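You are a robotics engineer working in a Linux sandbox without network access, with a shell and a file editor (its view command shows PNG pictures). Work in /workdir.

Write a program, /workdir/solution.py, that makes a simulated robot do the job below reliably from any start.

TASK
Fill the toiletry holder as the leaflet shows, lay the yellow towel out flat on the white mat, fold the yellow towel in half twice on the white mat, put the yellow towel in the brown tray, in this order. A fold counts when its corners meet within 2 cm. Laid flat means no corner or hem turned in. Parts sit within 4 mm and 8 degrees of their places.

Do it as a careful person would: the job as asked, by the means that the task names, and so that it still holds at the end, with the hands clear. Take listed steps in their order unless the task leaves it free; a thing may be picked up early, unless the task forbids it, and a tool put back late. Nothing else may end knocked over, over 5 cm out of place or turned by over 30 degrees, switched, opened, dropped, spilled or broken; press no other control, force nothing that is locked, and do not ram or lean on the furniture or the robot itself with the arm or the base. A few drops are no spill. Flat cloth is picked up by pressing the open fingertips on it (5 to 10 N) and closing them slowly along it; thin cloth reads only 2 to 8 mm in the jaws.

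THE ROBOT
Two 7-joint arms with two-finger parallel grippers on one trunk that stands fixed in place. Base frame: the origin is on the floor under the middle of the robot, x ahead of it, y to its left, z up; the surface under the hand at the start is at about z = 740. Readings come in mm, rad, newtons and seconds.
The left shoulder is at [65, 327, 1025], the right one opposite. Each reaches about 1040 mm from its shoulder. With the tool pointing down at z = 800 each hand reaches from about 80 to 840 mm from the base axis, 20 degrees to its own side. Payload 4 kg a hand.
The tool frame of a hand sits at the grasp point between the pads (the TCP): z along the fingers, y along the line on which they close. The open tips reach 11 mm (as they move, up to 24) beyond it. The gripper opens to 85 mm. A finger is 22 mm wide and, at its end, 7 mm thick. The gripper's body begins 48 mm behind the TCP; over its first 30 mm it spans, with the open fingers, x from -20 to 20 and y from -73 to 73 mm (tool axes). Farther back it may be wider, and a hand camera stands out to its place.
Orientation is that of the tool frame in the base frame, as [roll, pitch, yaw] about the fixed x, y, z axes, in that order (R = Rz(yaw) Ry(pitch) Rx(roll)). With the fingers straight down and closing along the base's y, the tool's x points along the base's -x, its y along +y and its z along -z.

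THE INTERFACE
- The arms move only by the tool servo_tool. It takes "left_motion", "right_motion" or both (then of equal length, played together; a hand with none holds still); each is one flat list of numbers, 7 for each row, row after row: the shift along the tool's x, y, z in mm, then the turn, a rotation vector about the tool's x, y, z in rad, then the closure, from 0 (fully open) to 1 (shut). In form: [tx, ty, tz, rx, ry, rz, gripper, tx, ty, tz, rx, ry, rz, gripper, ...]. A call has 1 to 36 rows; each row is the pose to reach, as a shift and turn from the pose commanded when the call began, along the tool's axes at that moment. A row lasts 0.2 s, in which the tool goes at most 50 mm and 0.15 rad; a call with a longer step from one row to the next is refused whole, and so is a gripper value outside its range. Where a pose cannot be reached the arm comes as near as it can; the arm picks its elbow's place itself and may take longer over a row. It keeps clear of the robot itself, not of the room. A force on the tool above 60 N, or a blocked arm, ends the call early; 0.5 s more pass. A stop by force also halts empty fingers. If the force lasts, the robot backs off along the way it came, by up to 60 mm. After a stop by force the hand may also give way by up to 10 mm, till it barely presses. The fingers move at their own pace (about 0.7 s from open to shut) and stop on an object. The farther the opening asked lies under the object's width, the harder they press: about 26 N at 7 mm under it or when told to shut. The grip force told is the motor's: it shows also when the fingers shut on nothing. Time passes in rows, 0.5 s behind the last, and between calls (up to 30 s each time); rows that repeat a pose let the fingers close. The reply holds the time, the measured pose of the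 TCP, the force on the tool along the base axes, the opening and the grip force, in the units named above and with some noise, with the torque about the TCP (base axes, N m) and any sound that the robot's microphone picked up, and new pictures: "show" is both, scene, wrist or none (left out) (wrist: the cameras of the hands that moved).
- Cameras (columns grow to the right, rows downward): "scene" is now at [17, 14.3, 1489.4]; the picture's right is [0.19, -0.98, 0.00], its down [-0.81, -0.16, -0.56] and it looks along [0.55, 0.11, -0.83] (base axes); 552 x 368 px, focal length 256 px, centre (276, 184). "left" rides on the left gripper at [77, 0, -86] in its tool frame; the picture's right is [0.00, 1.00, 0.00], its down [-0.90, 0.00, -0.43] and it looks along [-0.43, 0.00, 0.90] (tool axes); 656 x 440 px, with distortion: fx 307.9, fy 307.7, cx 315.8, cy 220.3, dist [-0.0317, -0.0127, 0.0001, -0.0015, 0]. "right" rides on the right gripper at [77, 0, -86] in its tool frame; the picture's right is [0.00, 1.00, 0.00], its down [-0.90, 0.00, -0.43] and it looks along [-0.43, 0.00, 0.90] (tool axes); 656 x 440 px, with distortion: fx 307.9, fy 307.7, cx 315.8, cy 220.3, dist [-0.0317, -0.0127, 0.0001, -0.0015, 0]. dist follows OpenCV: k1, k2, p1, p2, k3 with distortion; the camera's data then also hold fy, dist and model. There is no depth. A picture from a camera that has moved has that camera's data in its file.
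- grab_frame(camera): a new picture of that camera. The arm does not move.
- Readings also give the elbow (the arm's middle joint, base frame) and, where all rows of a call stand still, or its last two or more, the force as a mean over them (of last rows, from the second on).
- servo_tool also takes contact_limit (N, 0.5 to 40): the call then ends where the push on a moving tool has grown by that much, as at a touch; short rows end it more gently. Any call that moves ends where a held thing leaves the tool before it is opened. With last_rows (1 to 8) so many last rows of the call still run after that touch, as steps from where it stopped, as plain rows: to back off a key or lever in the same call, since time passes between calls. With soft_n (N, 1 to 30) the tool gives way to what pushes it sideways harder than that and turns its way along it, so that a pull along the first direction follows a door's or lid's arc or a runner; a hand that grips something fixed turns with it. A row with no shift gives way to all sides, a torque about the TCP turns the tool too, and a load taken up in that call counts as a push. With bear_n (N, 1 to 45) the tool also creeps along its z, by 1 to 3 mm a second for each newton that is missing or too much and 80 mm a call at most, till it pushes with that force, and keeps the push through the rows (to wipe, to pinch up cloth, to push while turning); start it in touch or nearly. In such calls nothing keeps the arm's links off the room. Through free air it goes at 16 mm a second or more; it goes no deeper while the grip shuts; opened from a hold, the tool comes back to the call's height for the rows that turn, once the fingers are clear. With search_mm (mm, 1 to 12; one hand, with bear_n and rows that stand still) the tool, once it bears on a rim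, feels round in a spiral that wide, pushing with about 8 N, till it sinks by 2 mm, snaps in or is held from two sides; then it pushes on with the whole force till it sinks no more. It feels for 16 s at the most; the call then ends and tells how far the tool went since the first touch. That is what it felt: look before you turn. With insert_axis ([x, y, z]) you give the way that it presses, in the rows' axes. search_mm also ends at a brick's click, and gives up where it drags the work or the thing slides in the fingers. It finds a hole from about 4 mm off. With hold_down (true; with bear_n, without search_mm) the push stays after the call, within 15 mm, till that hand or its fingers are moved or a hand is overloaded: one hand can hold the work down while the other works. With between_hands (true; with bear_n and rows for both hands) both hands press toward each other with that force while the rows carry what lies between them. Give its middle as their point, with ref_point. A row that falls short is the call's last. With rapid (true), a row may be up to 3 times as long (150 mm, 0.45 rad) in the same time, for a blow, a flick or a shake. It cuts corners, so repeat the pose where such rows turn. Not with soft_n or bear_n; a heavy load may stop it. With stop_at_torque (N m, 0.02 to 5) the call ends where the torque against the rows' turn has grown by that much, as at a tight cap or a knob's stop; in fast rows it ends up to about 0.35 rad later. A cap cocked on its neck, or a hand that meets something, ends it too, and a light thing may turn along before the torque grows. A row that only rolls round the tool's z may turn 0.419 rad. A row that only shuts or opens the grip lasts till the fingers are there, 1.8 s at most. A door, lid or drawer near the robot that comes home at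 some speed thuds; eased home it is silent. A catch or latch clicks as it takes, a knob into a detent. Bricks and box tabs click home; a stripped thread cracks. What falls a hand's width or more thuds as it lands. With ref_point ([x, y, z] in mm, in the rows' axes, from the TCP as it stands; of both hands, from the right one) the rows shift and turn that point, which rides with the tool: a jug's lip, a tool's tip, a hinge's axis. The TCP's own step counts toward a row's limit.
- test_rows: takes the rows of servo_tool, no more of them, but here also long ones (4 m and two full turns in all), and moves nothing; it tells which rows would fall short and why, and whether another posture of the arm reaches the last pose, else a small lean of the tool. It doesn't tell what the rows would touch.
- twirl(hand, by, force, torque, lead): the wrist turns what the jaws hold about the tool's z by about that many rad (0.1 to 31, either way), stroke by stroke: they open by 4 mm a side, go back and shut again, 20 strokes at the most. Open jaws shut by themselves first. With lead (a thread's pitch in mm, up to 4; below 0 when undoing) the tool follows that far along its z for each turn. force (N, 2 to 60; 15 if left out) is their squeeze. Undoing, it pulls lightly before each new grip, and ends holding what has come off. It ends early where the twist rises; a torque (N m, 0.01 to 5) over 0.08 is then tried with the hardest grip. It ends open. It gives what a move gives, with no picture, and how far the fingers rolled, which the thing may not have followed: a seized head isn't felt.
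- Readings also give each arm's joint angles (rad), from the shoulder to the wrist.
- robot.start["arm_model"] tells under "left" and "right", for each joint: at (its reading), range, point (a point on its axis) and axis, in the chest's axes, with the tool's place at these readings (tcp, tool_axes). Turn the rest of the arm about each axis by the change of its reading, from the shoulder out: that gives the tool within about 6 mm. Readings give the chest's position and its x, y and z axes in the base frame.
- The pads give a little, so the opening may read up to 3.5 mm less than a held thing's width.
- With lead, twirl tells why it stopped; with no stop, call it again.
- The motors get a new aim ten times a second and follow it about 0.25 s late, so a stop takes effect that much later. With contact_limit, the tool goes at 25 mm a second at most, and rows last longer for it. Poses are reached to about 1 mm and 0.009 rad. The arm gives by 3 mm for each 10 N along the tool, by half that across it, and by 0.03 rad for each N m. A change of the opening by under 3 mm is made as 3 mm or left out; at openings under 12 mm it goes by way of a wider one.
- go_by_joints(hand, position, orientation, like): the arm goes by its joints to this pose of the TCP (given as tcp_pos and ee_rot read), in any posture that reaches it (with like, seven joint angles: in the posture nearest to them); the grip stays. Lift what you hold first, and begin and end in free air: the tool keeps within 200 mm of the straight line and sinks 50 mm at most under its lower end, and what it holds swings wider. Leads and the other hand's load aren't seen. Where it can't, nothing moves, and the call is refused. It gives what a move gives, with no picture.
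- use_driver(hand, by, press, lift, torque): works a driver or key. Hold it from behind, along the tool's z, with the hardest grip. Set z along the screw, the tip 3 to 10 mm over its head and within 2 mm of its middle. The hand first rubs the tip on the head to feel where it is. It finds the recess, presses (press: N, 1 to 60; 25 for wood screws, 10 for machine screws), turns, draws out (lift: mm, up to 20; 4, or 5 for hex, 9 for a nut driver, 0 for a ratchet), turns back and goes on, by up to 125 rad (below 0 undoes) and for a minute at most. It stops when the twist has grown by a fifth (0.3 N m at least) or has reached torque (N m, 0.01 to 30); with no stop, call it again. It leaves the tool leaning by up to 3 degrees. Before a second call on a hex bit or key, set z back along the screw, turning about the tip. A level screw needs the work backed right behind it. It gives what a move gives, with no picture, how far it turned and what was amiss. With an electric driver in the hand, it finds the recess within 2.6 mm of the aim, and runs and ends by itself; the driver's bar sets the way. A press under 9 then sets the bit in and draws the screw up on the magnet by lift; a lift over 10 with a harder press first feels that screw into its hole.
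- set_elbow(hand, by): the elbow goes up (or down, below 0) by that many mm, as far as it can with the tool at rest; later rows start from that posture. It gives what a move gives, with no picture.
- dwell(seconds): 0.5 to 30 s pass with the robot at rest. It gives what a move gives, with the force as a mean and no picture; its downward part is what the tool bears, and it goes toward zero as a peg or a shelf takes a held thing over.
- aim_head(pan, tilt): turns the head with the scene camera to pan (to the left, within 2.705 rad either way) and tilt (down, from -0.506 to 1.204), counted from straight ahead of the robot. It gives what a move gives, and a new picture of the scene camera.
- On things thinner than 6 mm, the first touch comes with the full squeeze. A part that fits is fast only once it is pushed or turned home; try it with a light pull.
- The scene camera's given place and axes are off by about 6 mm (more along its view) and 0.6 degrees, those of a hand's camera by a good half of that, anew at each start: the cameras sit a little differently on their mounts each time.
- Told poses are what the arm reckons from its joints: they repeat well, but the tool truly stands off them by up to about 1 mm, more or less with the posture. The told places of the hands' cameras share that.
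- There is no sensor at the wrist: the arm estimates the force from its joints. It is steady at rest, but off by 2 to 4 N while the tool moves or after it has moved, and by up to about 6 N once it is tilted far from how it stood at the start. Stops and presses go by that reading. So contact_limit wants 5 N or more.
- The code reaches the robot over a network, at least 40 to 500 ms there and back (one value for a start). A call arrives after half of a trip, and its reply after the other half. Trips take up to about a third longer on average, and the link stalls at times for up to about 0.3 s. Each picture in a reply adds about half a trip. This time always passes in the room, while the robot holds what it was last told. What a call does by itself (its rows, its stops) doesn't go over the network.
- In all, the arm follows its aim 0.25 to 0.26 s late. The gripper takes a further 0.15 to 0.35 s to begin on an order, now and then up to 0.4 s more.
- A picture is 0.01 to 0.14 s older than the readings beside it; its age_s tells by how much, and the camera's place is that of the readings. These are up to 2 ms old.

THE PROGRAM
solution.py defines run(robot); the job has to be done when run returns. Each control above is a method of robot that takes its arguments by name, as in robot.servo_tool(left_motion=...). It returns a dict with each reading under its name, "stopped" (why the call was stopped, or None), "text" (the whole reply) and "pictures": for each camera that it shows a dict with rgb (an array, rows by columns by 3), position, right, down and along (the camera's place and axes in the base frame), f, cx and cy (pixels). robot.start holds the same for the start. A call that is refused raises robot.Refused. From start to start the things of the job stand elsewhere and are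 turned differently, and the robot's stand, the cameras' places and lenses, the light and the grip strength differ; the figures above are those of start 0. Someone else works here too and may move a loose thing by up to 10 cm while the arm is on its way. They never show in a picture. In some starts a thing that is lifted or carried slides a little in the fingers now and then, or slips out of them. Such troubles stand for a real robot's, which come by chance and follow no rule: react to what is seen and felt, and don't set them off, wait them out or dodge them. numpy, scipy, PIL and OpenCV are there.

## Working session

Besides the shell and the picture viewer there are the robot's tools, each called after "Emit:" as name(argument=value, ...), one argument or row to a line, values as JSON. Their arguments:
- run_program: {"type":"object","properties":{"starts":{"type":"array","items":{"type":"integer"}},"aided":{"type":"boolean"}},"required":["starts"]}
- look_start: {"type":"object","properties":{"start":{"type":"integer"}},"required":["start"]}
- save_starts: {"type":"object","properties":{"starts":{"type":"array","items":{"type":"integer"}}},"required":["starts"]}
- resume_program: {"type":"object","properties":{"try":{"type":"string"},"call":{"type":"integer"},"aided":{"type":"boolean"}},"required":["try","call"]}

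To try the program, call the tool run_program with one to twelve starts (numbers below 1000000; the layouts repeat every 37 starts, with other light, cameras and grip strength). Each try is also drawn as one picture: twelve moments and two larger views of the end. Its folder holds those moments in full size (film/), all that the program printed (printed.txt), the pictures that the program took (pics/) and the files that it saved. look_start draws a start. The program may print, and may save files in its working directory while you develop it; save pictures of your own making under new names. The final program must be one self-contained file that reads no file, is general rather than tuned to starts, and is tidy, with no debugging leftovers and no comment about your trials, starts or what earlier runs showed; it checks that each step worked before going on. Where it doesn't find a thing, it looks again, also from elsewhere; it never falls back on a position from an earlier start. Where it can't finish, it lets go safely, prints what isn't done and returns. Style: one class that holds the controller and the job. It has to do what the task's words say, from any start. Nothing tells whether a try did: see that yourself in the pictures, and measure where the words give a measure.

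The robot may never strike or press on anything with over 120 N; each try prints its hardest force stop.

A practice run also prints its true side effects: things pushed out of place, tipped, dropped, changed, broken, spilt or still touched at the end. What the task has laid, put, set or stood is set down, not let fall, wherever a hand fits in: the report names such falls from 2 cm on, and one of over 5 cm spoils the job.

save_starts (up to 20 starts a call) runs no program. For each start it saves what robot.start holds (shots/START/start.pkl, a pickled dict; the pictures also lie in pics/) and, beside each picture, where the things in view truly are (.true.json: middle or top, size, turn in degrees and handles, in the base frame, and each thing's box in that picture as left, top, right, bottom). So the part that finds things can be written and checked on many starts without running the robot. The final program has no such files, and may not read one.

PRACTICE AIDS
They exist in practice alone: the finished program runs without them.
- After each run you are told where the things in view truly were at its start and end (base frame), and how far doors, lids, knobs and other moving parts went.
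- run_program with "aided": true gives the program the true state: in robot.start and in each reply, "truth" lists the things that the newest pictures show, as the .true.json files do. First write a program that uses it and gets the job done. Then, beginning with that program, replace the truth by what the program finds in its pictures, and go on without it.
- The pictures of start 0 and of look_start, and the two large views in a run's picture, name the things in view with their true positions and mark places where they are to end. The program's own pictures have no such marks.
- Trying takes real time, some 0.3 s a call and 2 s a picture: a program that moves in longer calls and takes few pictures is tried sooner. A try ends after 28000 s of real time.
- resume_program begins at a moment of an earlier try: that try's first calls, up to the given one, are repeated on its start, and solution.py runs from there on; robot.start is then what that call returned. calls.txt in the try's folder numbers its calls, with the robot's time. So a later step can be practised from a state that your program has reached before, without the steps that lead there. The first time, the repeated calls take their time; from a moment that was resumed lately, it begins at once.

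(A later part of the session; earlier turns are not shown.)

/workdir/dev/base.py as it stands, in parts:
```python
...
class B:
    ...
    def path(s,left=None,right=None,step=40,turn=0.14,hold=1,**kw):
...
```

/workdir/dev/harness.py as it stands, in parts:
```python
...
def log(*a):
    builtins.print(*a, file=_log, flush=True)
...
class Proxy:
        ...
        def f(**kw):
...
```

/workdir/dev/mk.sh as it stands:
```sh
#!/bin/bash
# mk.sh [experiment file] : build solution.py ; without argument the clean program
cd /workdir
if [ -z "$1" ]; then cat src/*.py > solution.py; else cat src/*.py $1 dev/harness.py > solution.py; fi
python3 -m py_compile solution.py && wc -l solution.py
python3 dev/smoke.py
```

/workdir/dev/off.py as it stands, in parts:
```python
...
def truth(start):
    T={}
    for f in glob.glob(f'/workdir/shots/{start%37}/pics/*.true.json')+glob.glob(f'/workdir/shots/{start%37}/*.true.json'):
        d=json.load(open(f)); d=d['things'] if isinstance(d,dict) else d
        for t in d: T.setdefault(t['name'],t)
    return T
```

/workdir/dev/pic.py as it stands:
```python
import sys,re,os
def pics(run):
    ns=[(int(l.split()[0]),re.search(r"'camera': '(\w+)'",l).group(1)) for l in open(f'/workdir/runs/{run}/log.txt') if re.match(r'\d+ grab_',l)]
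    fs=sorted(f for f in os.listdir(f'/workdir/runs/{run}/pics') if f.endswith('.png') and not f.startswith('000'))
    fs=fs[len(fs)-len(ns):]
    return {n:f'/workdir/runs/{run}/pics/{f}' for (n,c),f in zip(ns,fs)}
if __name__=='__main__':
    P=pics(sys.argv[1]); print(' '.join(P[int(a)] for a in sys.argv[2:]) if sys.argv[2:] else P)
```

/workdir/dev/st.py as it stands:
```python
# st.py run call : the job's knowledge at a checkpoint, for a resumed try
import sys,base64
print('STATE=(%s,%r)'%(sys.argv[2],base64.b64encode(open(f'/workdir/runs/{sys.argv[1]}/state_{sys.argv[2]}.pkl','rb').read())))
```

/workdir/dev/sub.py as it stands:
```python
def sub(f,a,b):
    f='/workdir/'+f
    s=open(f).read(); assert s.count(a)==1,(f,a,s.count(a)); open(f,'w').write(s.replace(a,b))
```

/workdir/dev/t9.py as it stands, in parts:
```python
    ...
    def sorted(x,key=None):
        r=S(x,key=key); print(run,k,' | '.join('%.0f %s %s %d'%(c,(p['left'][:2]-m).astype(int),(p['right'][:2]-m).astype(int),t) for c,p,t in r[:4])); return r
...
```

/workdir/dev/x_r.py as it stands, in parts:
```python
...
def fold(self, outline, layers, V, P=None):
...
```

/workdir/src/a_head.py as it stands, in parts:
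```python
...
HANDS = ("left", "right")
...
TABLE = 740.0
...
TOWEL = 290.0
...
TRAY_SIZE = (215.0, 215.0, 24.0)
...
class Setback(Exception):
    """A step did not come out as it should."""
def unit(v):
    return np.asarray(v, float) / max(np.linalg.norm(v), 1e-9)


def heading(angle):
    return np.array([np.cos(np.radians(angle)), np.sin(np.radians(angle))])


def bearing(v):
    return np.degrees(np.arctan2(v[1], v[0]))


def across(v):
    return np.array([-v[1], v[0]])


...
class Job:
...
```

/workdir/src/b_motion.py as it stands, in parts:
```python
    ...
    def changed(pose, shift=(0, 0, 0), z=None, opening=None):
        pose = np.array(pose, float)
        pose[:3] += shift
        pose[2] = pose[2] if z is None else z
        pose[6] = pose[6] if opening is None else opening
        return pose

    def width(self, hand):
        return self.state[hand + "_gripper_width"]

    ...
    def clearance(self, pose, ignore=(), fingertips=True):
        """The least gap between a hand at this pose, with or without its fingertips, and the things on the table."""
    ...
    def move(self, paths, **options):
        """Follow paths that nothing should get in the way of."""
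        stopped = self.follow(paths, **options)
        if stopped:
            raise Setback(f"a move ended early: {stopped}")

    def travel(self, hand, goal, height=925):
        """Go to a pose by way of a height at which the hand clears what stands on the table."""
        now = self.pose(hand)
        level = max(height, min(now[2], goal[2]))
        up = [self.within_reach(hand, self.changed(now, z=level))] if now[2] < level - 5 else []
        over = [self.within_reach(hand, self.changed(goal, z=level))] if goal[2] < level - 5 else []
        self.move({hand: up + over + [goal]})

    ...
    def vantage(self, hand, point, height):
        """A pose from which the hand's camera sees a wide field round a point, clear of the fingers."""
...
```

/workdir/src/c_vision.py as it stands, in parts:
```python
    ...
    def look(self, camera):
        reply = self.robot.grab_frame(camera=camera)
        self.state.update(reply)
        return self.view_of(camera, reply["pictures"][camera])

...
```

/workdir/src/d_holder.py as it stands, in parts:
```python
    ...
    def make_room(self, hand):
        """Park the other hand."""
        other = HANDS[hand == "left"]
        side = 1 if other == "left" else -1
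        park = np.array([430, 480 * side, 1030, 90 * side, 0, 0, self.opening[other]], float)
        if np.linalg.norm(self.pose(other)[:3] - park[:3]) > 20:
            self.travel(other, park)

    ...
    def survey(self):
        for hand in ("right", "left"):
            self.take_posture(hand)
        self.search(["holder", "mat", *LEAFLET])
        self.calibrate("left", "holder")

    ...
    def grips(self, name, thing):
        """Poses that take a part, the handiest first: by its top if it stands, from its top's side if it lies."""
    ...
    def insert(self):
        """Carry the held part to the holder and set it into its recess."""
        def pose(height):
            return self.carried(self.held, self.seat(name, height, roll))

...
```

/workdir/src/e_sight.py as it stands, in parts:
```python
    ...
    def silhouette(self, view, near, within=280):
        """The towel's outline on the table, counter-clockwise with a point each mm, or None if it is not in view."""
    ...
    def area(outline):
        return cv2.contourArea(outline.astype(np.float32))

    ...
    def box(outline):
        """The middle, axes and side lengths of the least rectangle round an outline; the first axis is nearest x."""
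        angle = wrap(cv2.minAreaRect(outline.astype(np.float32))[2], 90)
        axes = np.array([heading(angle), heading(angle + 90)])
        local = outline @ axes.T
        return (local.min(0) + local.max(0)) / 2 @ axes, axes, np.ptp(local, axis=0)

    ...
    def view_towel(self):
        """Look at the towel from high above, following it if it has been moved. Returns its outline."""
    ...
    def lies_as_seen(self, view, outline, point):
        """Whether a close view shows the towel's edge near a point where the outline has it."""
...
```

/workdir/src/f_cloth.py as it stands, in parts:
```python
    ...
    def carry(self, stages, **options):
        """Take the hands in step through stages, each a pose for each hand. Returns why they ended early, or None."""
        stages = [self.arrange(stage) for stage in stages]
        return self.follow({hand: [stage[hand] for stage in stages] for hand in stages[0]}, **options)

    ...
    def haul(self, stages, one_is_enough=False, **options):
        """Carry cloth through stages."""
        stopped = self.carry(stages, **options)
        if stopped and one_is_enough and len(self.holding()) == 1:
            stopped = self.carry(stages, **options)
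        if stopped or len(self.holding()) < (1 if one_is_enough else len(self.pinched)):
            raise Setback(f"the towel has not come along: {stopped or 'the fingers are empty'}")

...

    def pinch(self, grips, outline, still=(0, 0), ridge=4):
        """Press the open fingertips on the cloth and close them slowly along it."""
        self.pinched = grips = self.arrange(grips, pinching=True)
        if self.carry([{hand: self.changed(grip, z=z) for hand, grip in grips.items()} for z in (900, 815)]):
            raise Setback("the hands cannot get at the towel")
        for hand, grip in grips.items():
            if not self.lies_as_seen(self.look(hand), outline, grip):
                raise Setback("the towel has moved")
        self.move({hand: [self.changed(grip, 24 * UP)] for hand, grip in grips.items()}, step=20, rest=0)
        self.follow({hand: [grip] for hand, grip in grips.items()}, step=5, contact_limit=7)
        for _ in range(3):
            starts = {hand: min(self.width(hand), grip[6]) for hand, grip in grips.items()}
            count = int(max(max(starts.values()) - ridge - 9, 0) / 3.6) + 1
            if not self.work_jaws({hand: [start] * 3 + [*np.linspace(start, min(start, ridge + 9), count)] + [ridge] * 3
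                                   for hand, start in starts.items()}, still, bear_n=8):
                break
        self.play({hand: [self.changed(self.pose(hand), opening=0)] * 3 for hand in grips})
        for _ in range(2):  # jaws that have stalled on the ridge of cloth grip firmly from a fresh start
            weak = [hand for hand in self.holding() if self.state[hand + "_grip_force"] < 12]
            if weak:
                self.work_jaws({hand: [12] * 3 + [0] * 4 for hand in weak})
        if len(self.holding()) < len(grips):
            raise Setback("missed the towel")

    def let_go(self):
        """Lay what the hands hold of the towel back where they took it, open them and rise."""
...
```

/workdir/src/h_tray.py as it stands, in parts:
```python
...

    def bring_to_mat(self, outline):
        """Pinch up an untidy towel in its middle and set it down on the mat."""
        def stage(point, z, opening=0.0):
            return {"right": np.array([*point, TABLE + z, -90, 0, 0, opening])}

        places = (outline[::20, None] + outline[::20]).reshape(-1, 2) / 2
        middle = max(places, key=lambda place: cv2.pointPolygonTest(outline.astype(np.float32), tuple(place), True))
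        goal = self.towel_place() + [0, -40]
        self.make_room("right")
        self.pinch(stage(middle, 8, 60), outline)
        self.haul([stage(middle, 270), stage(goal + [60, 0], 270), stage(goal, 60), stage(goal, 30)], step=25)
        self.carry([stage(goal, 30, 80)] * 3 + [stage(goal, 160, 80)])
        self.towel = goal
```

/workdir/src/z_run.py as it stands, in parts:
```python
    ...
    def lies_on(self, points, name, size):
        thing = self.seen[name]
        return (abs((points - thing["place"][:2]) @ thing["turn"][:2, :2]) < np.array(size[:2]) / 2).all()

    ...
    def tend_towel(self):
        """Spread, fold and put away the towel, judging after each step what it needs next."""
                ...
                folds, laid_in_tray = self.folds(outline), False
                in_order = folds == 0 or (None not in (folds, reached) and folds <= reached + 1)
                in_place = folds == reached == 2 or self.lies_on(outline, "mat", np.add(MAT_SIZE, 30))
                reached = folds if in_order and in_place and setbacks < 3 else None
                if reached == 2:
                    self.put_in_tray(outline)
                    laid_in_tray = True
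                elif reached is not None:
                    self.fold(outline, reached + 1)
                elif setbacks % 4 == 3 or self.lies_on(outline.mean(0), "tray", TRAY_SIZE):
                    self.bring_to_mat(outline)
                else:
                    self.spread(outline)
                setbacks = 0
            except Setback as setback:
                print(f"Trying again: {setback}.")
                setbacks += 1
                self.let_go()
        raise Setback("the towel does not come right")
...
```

Emit:
resume_program(
  try="063_start2",
  call=77,
  aided=true,
)

```text
start 2: the program ran to its end; ended at 250 s after 24 calls; force stops 0; side effects: none; picture: runs/087_start2/film.png
truly, at the start (base frame, mm): toiletry holder middle [404.0, 402.0, 754.0], turned -101.0 degrees; orange hair wash bottle middle [669.0, 343.0, 783.0], turned 16.0 degrees; green hair balm bottle middle [597.0, 391.0, 783.0], turned 157.0 degrees; blue shower gel bottle middle [451.0, 589.0, 783.0], turned 10.0 degrees; purple hand cream bottle middle [576.0, 561.0, 783.0], turned -25.0 degrees; red bath foam bottle middle [680.0, 470.0, 783.0], turned -89.0 degrees; pink soap bar middle [505.0, 535.0, 762.0], turned 165.0 degrees; yellow towel middle [424.0, -325.0, 752.0], its own corners [[338.0, -226.0, 743.0], [426.0, -498.0, 745.0], [502.0, -411.0, 743.0], [425.0, -158.0, 761.0]], 46% lying open; white mat top [530.0, 100.0, 742.0], turned -90.0 degrees; brown tray top [691.0, -243.0, 745.0], turned -59.0 degrees; toiletry leaflet middle [881.0, 290.0, 873.0], turned -104.0 degrees
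truly, at the end (base frame, mm): toiletry holder middle [404.0, 402.0, 754.0], turned -101.0 degrees; orange hair wash bottle middle [669.0, 343.0, 783.0], turned 16.0 degrees; green hair balm bottle middle [597.0, 391.0, 783.0], turned 157.0 degrees; blue shower gel bottle middle [451.0, 589.0, 783.0], turned 10.0 degrees; purple hand cream bottle middle [576.0, 561.0, 783.0], turned -25.0 degrees; red bath foam bottle middle [680.0, 470.0, 783.0], turned -89.0 degrees; pink soap bar middle [505.0, 535.0, 762.0], turned 165.0 degrees; yellow towel middle [563.0, 28.0, 755.0], its own corners [[602.0, -49.0, 745.0], [611.0, -38.0, 745.0], [647.0, -32.0, 745.0], [647.0, -31.0, 757.0]], 28% lying open; white mat top [530.0, 100.0, 742.0], turned -90.0 degrees; brown tray top [691.0, -243.0, 745.0], turned -59.0 degrees; brown tray middle [691.0, -243.0, 752.0], turned -59.0 degrees; toiletry leaflet middle [881.0, 290.0, 873.0], turned -104.0 degrees
```

```bash
cd /workdir; grep -E "TRC|Error|SAY|PRE|END|OUT|Setback" runs/087*/log.txt | cut -c1-170
```

```text
  OUT from 77 area 0.50 box [303. 151.] fill 0.92 rel [ -0. -80.] hems [295. 143. 301. 137.] tips [ 2.  8.  4. 14.] folds 1 gaps [4, 18, 271, 272, 288, 289] open 0.51
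  PRE [[-134, -72, 22], [-151, -68, 5], [137, -69, 5], [138, -65, 23]] box 303.0 151.0
  TRC pinch  w13.3 12.5 z  9 F 8 [[-106, -28, 21], [-118, -23, 5], [128, -25, 5], [126, -17, 28]]
  TRC hang   w10.1 10.1 z135 F 0 [[-23, -14, 21], [-11, -13, 5], [-1, -4, 5], [41, -2, 13]]
  TRC laid   w10.1 10.1 z 29 F-1 [[81, -23, 5], [94, -12, 5], [128, -7, 5], [129, -6, 15]]
  TRC open   w30.4 30.0 z 18 F 1 [[95, -19, 5], [105, -8, 5], [139, -3, 5], [140, -1, 16]]
  TRC open   w80.0 80.3 z 20 F-1 [[120, -21, 5], [129, -9, 5], [165, -3, 5], [165, -2, 17]]
  END [[9, 11], [45, 18], [45, 19]] [5, 5, 5, 17] max 48
  OUT from 95 area 0.28 box [168. 157.] fill 0.89 rel [ 41. -71.] hems [165. 143. 151. 134.] tips [26. 48.  6. 11. 18. 21.] folds None gaps [1, 14, 36, 37, 48, 48] open 0
```

```bash
cd /workdir; sed -i 's/def fold_mid(j,outline,off=-8,bite=60,inset=28,LAY=.*/def fold_mid(j,outline,off=10,bite=64,inset=28,LAY=((130,175,0),(125,145,0),(100,118,0),(60,82,0),(22,48,0),(-2,28,0)),level=20):/' dev/x_d.py; dev/mk.sh "/tmp/st.py dev/x_d.py"
```

```text
1506 solution.py
smoke ok: servo_tool
```

Emit:
resume_program(
  try="063_start2",
  call=77,
  aided=true,
)

```text
start 2: the program ran to its end; ended at 253 s after 23 calls; force stops 0; side effects: none; picture: runs/088_start2/film.png
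truly, at the start (base frame, mm): toiletry holder middle [404.0, 402.0, 754.0], turned -101.0 degrees; orange hair wash bottle middle [669.0, 343.0, 783.0], turned 16.0 degrees; green hair balm bottle middle [597.0, 391.0, 783.0], turned 157.0 degrees; blue shower gel bottle middle [451.0, 589.0, 783.0], turned 10.0 degrees; purple hand cream bottle middle [576.0, 561.0, 783.0], turned -25.0 degrees; red bath foam bottle middle [680.0, 470.0, 783.0], turned -89.0 degrees; pink soap bar middle [505.0, 535.0, 762.0], turned 165.0 degrees; yellow towel middle [424.0, -325.0, 752.0], its own corners [[338.0, -226.0, 743.0], [426.0, -498.0, 745.0], [502.0, -411.0, 743.0], [425.0, -158.0, 761.0]], 46% lying open; white mat top [530.0, 100.0, 742.0], turned -90.0 degrees; brown tray top [691.0, -243.0, 745.0], turned -59.0 degrees; toiletry leaflet middle [881.0, 290.0, 873.0], turned -104.0 degrees
truly, at the end (base frame, mm): toiletry holder middle [404.0, 402.0, 754.0], turned -101.0 degrees; orange hair wash bottle middle [669.0, 343.0, 783.0], turned 16.0 degrees; green hair balm bottle middle [597.0, 391.0, 783.0], turned 157.0 degrees; blue shower gel bottle middle [451.0, 589.0, 783.0], turned 10.0 degrees; purple hand cream bottle middle [576.0, 561.0, 783.0], turned -25.0 degrees; red bath foam bottle middle [680.0, 470.0, 783.0], turned -89.0 degrees; pink soap bar middle [505.0, 535.0, 762.0], turned 165.0 degrees; yellow towel middle [559.0, 28.0, 756.0], its own corners [[611.0, -49.0, 745.0], [627.0, -36.0, 745.0], [628.0, -41.0, 760.0], [620.0, -36.0, 775.0]], 27% lying open; white mat top [530.0, 100.0, 742.0], turned -90.0 degrees; brown tray top [691.0, -243.0, 745.0], turned -59.0 degrees; brown tray middle [691.0, -243.0, 752.0], turned -59.0 degrees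; toiletry leaflet middle [881.0, 290.0, 873.0], turned -104.0 degrees
```

```bash
cd /workdir; grep -E "TRC|Error|SAY|PRE|END|OUT|Setback" runs/088*/log.txt | cut -c1-170; python3 - <<'E'
import sys; sys.path.insert(0,'dev')
from pic import pics
from PIL import Image
import numpy as np
ims=[]
for r in ('087_start2','088_start2'):
    P=pics(r); ims.append(np.array(Image.open(P[max(P)]).convert('RGB')))
Image.fromarray(np.hstack(ims)).save('/tmp/a.png')
E
```

```text
  OUT from 77 area 0.50 box [303. 151.] fill 0.93 rel [ -0. -80.] hems [295. 142. 301. 137.] tips [ 2.  7.  6. 11. 29.] folds 1 gaps [4, 18, 271, 272, 288, 289] open 0.51
  PRE [[-134, -72, 22], [-151, -67, 5], [137, -69, 5], [138, -65, 23]] box 303.0 151.0
  TRC pinch  w 9.8  9.4 z  9 F 9 [[-122, -29, 22], [-133, -26, 5], [104, -22, 6], [100, -15, 29]]
  TRC hang   w 9.0  8.6 z169 F-2 [[-28, -16, 39], [-11, -15, 22], [1, -17, 56], [29, -11, 70]]
  TRC laid   w 9.0  8.6 z 29 F 0 [[88, -24, 5], [104, -14, 5], [103, -18, 21], [95, -16, 32]]
  TRC open   w29.6 30.4 z 19 F-1 [[105, -18, 5], [120, -4, 5], [121, -9, 20], [114, -4, 35]]
  TRC open   w80.0 80.3 z 20 F 0 [[129, -21, 5], [145, -7, 5], [146, -12, 20], [138, -7, 35]]
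  END [[16, 13], [17, 8], [9, 13]] [5, 5, 20, 35] max 21
  OUT from 94 area 0.26 box [165. 155.] fill 0.86 rel [ 30. -72.] hems [166. 140. 137. 133.] tips [30. 22.  4. 24. 11. 48.] folds 2 gaps [5, 7, 9, 16, 19, 21] open 0.27
```

View /tmp/a.png

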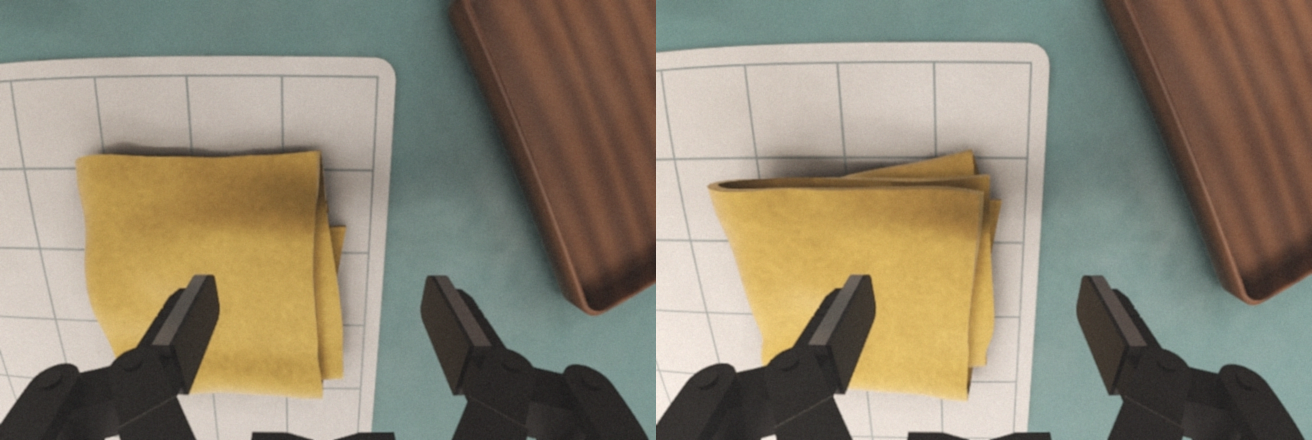

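```bash
cd /workdir; mkdir -p bak; cp -r src bak/src_cornerfold; cat > src/g_fold.py <<'E'

    # ---------------------------------------------------------------- folding the towel

    def corner_near(self, view, expected, outward):
        """The towel's corner near where it is expected."""
        outline = self.silhouette(view, expected, 45)
        near = [] if outline is None else outline[np.linalg.norm(outline - expected, axis=1) < 40]
        if len(near) < 20:
            raise Setback("the towel has slid away")
        return near[(near @ outward).argmax()] + 1.5 * outward

    def smooth_down(self, stage, level):
        """Let go of the cloth: the rear fingers pin it down while the front ones open and smooth it forward."""
        self.carry([stage(0, level)], step=4)
        for openings in ((10, 20, 30), (40, 50, 60, 70, 80)):
            self.carry([stage(opening / 2, level, opening) for opening in openings], rest=2)
        self.carry([stage(40, level + 25, 80)], step=5)
        self.carry([{hand: self.changed(self.pose(hand), z=900) for hand in HANDS}])

    def fold_flat_towel(self, outline):
        """Carry the left hem over onto the right one."""
        def stage(points, z, lean=0, opening=0.0):
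            return {hand: np.array([*point, TABLE + z, bearing(way) + 90, *(lean * way), opening])
                    for hand, point in zip(HANDS, points)}

        near_goal, far_goal, far, near = self.corners(outline)
        way = unit(far_goal + near_goal - far - near)
        inward = np.array([[-1], [1]]) * across(way)
        starts = np.array([far, near]) + 12 * inward
        goals = starts + (np.array([far_goal, near_goal]) - starts) @ way[:, None] * way
        self.pinch(stage(starts + 16 * way, 4, 6, 38), outline, way)
        self.haul([stage(starts + share * (goals - starts), z, lean)
                   for share, z, lean in ((0.12, 35, 6), (0.27, 80, 5), (0.51, 125, 0), (0.72, 85, 0))], step=20, rest=2)
        # The lower half may have slid, so its corners are looked up afresh.
        corners = np.array([self.corner_near(self.look(hand), goal, way - side)
                            for hand, goal, side in zip(HANDS, (far_goal, near_goal), inward)])
        goals += ((corners - goals) @ way)[:, None] * way + (corners - [far, near]).mean(0) @ across(way) * across(way)
        points = goals - np.outer((30, 34), way)
        self.haul([stage(points - 10 * way, 34), stage(points, 19)], step=20)
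        self.smooth_down(lambda s, z, opening=0.0: stage(points + s * way, z, 0, opening), 12)
        self.towel = (3 * goals + starts).mean(0) / 4

    def fold_strip(self, outline):
        """Lift the once folded towel by its middle and lay it down, so that its far half comes onto the near one."""
        def stage(s, z, opening=0.0):
            return {hand: np.array([*(middle + s * way + side * (width / 2 - 28) * left), TABLE + z,
                                    bearing(way) + 90 * side, *(-12 * side * left), opening])
                    for hand, side in zip(HANDS, (1, -1))}

        middle, (way, left), (_, width) = self.box(outline)
        # The lower half takes the longer way round the bend, so the pinch lies beyond the middle.
        self.pinch(stage(16, 8, 64), outline, ridge=8)
        self.haul([stage(s, z) for s, z in ((25, 50), (60, 110), (130, 175))], step=18, rest=2)
        self.haul([stage(s, z) for s, z in ((125, 145), (100, 118), (60, 82), (22, 48), (-2, 28))], step=14)
        self.smooth_down(lambda s, z, opening=0.0: stage(-4 - s, z, opening), 20)
        self.towel = middle + 35 * way
E
python3 - <<'E'
import sys; sys.path.insert(0,'dev')
from sub import sub
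sub('src/z_run.py',"self.fold(outline, reached + 1)","(self.fold_flat_towel, self.fold_strip)[reached](outline)")
sub('src/f_cloth.py',"""        for hand, grip in grips.items():
            if not self.lies_as_seen(self.look(hand), outline, grip):
                raise Setback("the towel has moved")
""","""        if outline is not None and not all(self.lies_as_seen(self.look(hand), outline, grips[hand]) for hand in grips):
            raise Setback("the towel has moved")
""")
sub('src/f_cloth.py','''"""Press the open fingertips on the cloth and close them slowly along it."""''','''"""Press the open fingertips on the cloth, if it still has the outline given, and close them slowly along it."""''')
sub('src/f_cloth.py',"def pinch(self, grips, outline, still","def pinch(self, grips, outline=None, still")
s=open('src/h_tray.py').read(); a=s.index("    def bring_to_mat")
s=s[:a]+'''    def shake_out(self, outline):
        """Lift the towel by the top layer of its far right corner, so that it falls open, and draw it out over the mat."""
        def stage(point, z, opening=0.0):
            return {"right": np.array([*point, TABLE + z, bearing(way) - 90, 0, 0, opening])}

        way, left = self.box(outline)[1]
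        places = (outline[::12, None] + outline[::12]).reshape(-1, 2) / 2
        depths = np.array([cv2.pointPolygonTest(outline.astype(np.float32), tuple(place), True) for place in places])
        places = places[depths >= min(depths.max(), 26)]
        grip = places[(places @ (way - left)).argmax()] - 16 * way
        self.make_room("right")
        for opening in (34, 28, 42, 60):
            try:
                self.pinch(stage(grip, 6, opening))
                if self.width("right") < 5.4 or opening > 40:
                    break
            except Setback:
                if opening == 60:
                    raise
            self.let_go()
        y = self.seen["mat"]["place"][1] - 45
        self.haul([stage(grip, 60), stage(grip - 40 * way, 250), stage((520, (grip[1] + y) / 2), 400), stage((450, y), 425)],
                  step=30, rest=4)
        self.haul([stage((x, y), z) for x, z in ((480, 345), (590, 185), (700, 50), (720, 22))], step=30)
        self.carry([stage((720 + opening / 2, y), 18, opening) for opening in (10, 30, 50, 70, 70)] + [stage((755, y), 160, 70)])
        self.towel = np.array([560, y])
'''
open('src/h_tray.py','w').write(s)
sub('src/z_run.py','''elif setbacks % 4 == 3 or self.lies_on(outline.mean(0), "tray", TRAY_SIZE):
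                    self.bring_to_mat(outline)''','''elif setbacks % 4 == 3 or self.area(outline) < 0.34 * TOWEL ** 2 or self.lies_on(outline.mean(0), "tray", TRAY_SIZE):
                    self.shake_out(outline)''')
E
cat > /tmp/m.py <<'E'
TRACE=[]
def main(j):
    o=j.view_towel(); j.shake_out(o); o=j.view_towel()
E
python3 dev/st.py 063_start2 98 > /tmp/st98.py; dev/mk.sh "/tmp/st98.py /tmp/m.py"
```

```text
1503 solution.py
smoke ok: servo_tool
```

Emit:
resume_program(
  try="063_start2",
  call=98,
  aided=true,
)

```text
start 2: the program ran to its end; ended at 304 s after 16 calls; force stops 0; side effects: none; picture: runs/089_start2/film.png
truly, at the start (base frame, mm): toiletry holder middle [404.0, 402.0, 754.0], turned -101.0 degrees; orange hair wash bottle middle [669.0, 343.0, 783.0], turned 16.0 degrees; green hair balm bottle middle [597.0, 391.0, 783.0], turned 157.0 degrees; blue shower gel bottle middle [451.0, 589.0, 783.0], turned 10.0 degrees; purple hand cream bottle middle [576.0, 561.0, 783.0], turned -25.0 degrees; red bath foam bottle middle [680.0, 470.0, 783.0], turned -89.0 degrees; pink soap bar middle [505.0, 535.0, 762.0], turned 165.0 degrees; yellow towel middle [424.0, -325.0, 752.0], its own corners [[338.0, -226.0, 743.0], [426.0, -498.0, 745.0], [502.0, -411.0, 743.0], [425.0, -158.0, 761.0]], 46% lying open; white mat top [530.0, 100.0, 742.0], turned -90.0 degrees; brown tray top [691.0, -243.0, 745.0], turned -59.0 degrees; toiletry leaflet middle [881.0, 290.0, 873.0], turned -104.0 degrees
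truly, at the end (base frame, mm): toiletry holder middle [404.0, 402.0, 754.0], turned -101.0 degrees; orange hair wash bottle middle [669.0, 343.0, 783.0], turned 16.0 degrees; green hair balm bottle middle [597.0, 391.0, 783.0], turned 157.0 degrees; blue shower gel bottle middle [451.0, 589.0, 783.0], turned 10.0 degrees; purple hand cream bottle middle [576.0, 561.0, 783.0], turned -25.0 degrees; red bath foam bottle middle [680.0, 470.0, 783.0], turned -89.0 degrees; pink soap bar middle [505.0, 535.0, 762.0], turned 165.0 degrees; yellow towel middle [599.0, 90.0, 756.0], its own corners [[620.0, -2.0, 745.0], [772.0, 44.0, 749.0], [583.0, 10.0, 754.0], [466.0, 122.0, 745.0]], 44% lying open; white mat top [530.0, 100.0, 742.0], turned -90.0 degrees; brown tray top [691.0, -243.0, 745.0], turned -59.0 degrees
```

```bash
cd /workdir; cut -c1-150 runs/089*/log.txt | head -60; python3 - <<'E'
import sys; sys.path.insert(0,'dev')
from pic import pics
from PIL import Image
P=pics('089_start2'); Image.open(P[max(P)]).save('/tmp/a.png')
E
```

```text
      TOWEL [[665, -60, 754], [648, -54, 771], [657, -54, 745], [658, -53, 751]] 0.27 780.0
99 servo  r n15 p[428.7, -480.2, 1054.6] F[-1.6, 3.2, 0.2] w80.0 g0.1  255.1 3
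100 servo  l n15 p[539.1, 18.0, 1099.9] F[-1.5, -0.6, 0.6] w85.0 g0.1  258.7 6
101 grab_ {'camera': 'left'}   None 7
  OUT from 98 area 0.26 box [156. 151.] fill 0.92 rel [ 81. -73.] hems [154. 152. 136. 148.] tips [ 2.  2. 26.  4.] folds 2 gaps [1, 9, 10, 10, 10, 18
102 servo  l n14 p[428.7, 480.4, 1054.1] F[-1.6, -1.2, -1.1] w85.0 g0.1  262.8 11
103 servo  r n17 p[634.1, -23.5, 837.7] F[-1.0, 0.6, -0.1] w34.3 g0.0  266.8 14
104 servo  r n3 p[633.9, -23.1, 794.9] F[-0.6, 0.1, 0.4] w34.3 g0.1  268.0 16
105 servo {'contact_limit': 7} r n6 p[634.1, -22.6, 779.8] F[-2.0, -0.5, 2.7] w34.3 g0.3 row 6 (right hand): the force on the tool changed by as muc 2
      TOWEL [[665, -59, 758], [651, -51, 766], [658, -54, 744], [658, -52, 749]] 0.27 780.0
106 servo {'bear_n': 8} r n12 p[634.6, -21.4, 778.3] F[-2.0, 0.2, 7.7] w6.6 g6.7  273.5 34
      TOWEL [[663, -57, 760], [645, -50, 764], [657, -52, 745], [657, -50, 750]] 0.26 779.0
107 servo  r n3 p[634.6, -21.4, 778.3] F[-1.9, 0.1, 7.6] w6.6 g7.0  279.5 55
108 servo  r n7 p[635.1, -21.3, 778.2] F[-3.2, 0.8, 8.2] w4.3 g22.2  284.5 73
      TOWEL [[666, -57, 761], [646, -49, 764], [658, -52, 745], [659, -51, 751]] 0.26 779.0
109 servo  r n22 p[449.9, 55.1, 1185.9] F[-0.2, -0.5, -0.1] w4.3 g22.0  289.6 89
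      TOWEL [[461, -25, 950], [467, 31, 1153], [473, 14, 922], [430, 133, 818]] 0.17 1174.0
110 servo  r n19 p[714.6, 53.2, 786.6] F[-1.2, -0.1, -0.6] w4.3 g22.3  294.0 102
      TOWEL [[614, 1, 745], [734, 30, 754], [576, 14, 748], [460, 120, 746]] 0.4 792.0
111 servo  r n10 p[745.7, 51.4, 937.4] F[-2.2, 1.5, -0.6] w69.8 g0.0  296.6 109
      TOWEL [[620, -2, 745], [772, 44, 749], [583, 10, 754], [466, 122, 745]] 0.44 792.0
112 servo  r n18 p[430.8, -480.8, 1052.0] F[-2.4, 0.8, 0.8] w70.6 g0.0  300.9 113
113 servo  l n14 p[501.8, 54.7, 1099.8] F[-1.8, -0.5, -1.2] w85.0 g0.0  304.3 117
114 grab_ {'camera': 'left'}   None 119
  OUT from 111 area 0.40 box [294. 164.] fill 0.70 rel [ 72. -21.] hems [300. 104. 298.  51.] tips [17.  9. 18.  6. 31. 28.] folds None gaps [39, 159,
mount {'left': [3.45, 0.49, 4.74, -0.09, 0.04, -0.08], 'right': [-0.79, -0.49, -4.3, 0.05, -0.21, -0.07], 'scene': [0.0, 0.0, 0.0, 0.0, 0.0, 0.0]}
```

View /tmp/a.png

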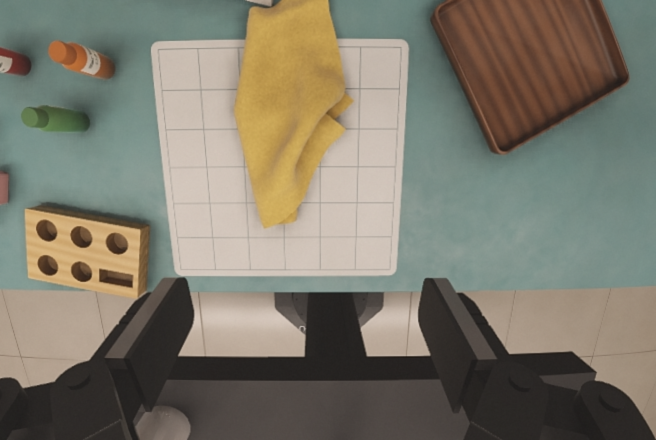

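```bash
cd /workdir; python3 - <<'E'
import sys; sys.path.insert(0,'dev')
from sub import sub
s=open('src/h_tray.py').read(); a=s.index("        self.haul([stage(grip, 60), stage(grip - 40")
s=s[:a]+'''        self.haul([stage(grip, 60), stage(grip - 40 * way, 250), stage((500, (grip[1] + y) / 2), 380), stage((420, y), 385)],
                  step=30, rest=4)
        self.haul([stage((x, y), z) for x, z in ((435, 320), (525, 185), (630, 50), (650, 22))], step=30)
        self.carry([stage((650 + opening / 2, y), 18, opening) for opening in (10, 30, 50, 70, 70)] + [stage((685, y), 160, 70)])
        self.towel = np.array([555, y])
'''
open('src/h_tray.py','w').write(s)
E
cat > dev/x_m.py <<'E'
TRACE=['can_carry']
def TT(j): return np.array(j.robot.truth['yellow towel']['own_corners'])
def rel(j,o,tag):
    m,ax,sd=j.box(o); T=TT(j)[ORDER]; D=np.linalg.norm(T[:,None,:2]-T[:,:2],axis=2).max()
    log('  REL',tag,'box',sd.round().tolist(),((T[1:,:2]-T[0,:2])@ax.T).round().astype(int).tolist(),(T[:,2]-740).astype(int).tolist(),'max %.0f'%D)
    c=j.corners(o)[1]; j.make_room('right')
    j.travel('right',j.vantage('right',c,930),830); j.look('right')
    log('  CLOSE',j.robot.n,c.round(1).tolist(),ax[0].round(3).tolist(),TT(j).tolist())
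    try:
        pose=j.vantage('right',c-110*across(ax[0])-20*ax[0],910)
        if j.clearance(pose)>8: j.move({'right':[pose]}); j.look('right'); log('  SIDE',j.robot.n,c.round(1).tolist(),ax[0].round(3).tolist(),TT(j).tolist())
    except Setback as e: log('  SAY',e)
def main(j):
    cn=Job.corner_near
    def cn2(j,v,*a):
        r=cn(j,v,*a); log('  CORNER',v['camera'],r.round(1).tolist()); return r
    Job.corner_near=cn2; put=Job.put_in_tray; haul=Job.haul; wj=Job.work_jaws; fs=Job.fold_strip
    def traced(f,j,o,tag,way=None):
        def say(t):
            T=TT(j)[ORDER]; p=j.pose('right'); w=heading(p[3]+90)
            log('  '+tag,t,'w%.0f,%.0f z%.0f'%(j.width('left'),j.width('right'),p[2]-740),p[4:6].round(),'F%.0f'%j.state['right_ft_force'][2],np.c_[(T[:,:2]-p[:2])@np.array([w,across(w)]).T,T[:,2]-740].round().astype(int).tolist())
        def h2(s,*a,**k): r=haul(s,*a,**k); say('haul'); return r
        def w2(s,*a,**k): r=wj(s,*a,**k); say('jaws'); return r
        Job.haul=h2; Job.work_jaws=w2
        try: f(j,o)
        finally: Job.haul=haul; Job.work_jaws=wj
    def fs2(j,o):
        global ORDER
        T=TT(j); k=np.argsort(T[:,0]); ORDER=sorted(k[:2],key=lambda i:-T[i,2])+sorted(k[2:],key=lambda i:T[i,2]); m,ax,sd=j.box(o)
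        log('  PRE',np.c_[(T[ORDER,:2]-m)@ax.T,T[ORDER,2]-740].round().astype(int).tolist(),'box',sd.round().tolist(),'order',[int(i) for i in ORDER])
        traced(fs,j,o,'TRF'); T=TT(j)[ORDER]
        log('  END',((T[1:,:2]-T[0,:2])@ax.T).round().astype(int).tolist(),(T[:,2]-740).astype(int).tolist(),'max %.0f'%np.linalg.norm(T[:,None,:2]-T[:,:2],axis=2).max())
    def put2(j,o):
        rel(j,o,'before'); traced(put,j,o,'TRC'); rel(j,j.view_towel(),'n0 tray')
    Job.put_in_tray=put2; Job.fold_strip=fs2
    vt=Job.view_towel
    def vt2(j):
        if time.time()-j.robot.t0>LIMIT: raise KeyboardInterrupt
        return vt(j)
    Job.view_towel=vt2
    try: whole(j)
    except KeyboardInterrupt: log('  SAY out of time')
LIMIT=2500
def whole(j):
    j.survey(); j.tend_towel(); log('  SAY round 1 done'); j.tend_towel(); log('  SAY Done')
E
dev/mk.sh dev/x_m.py
```

```text
1544 solution.py
smoke ok: go_by_joints
```

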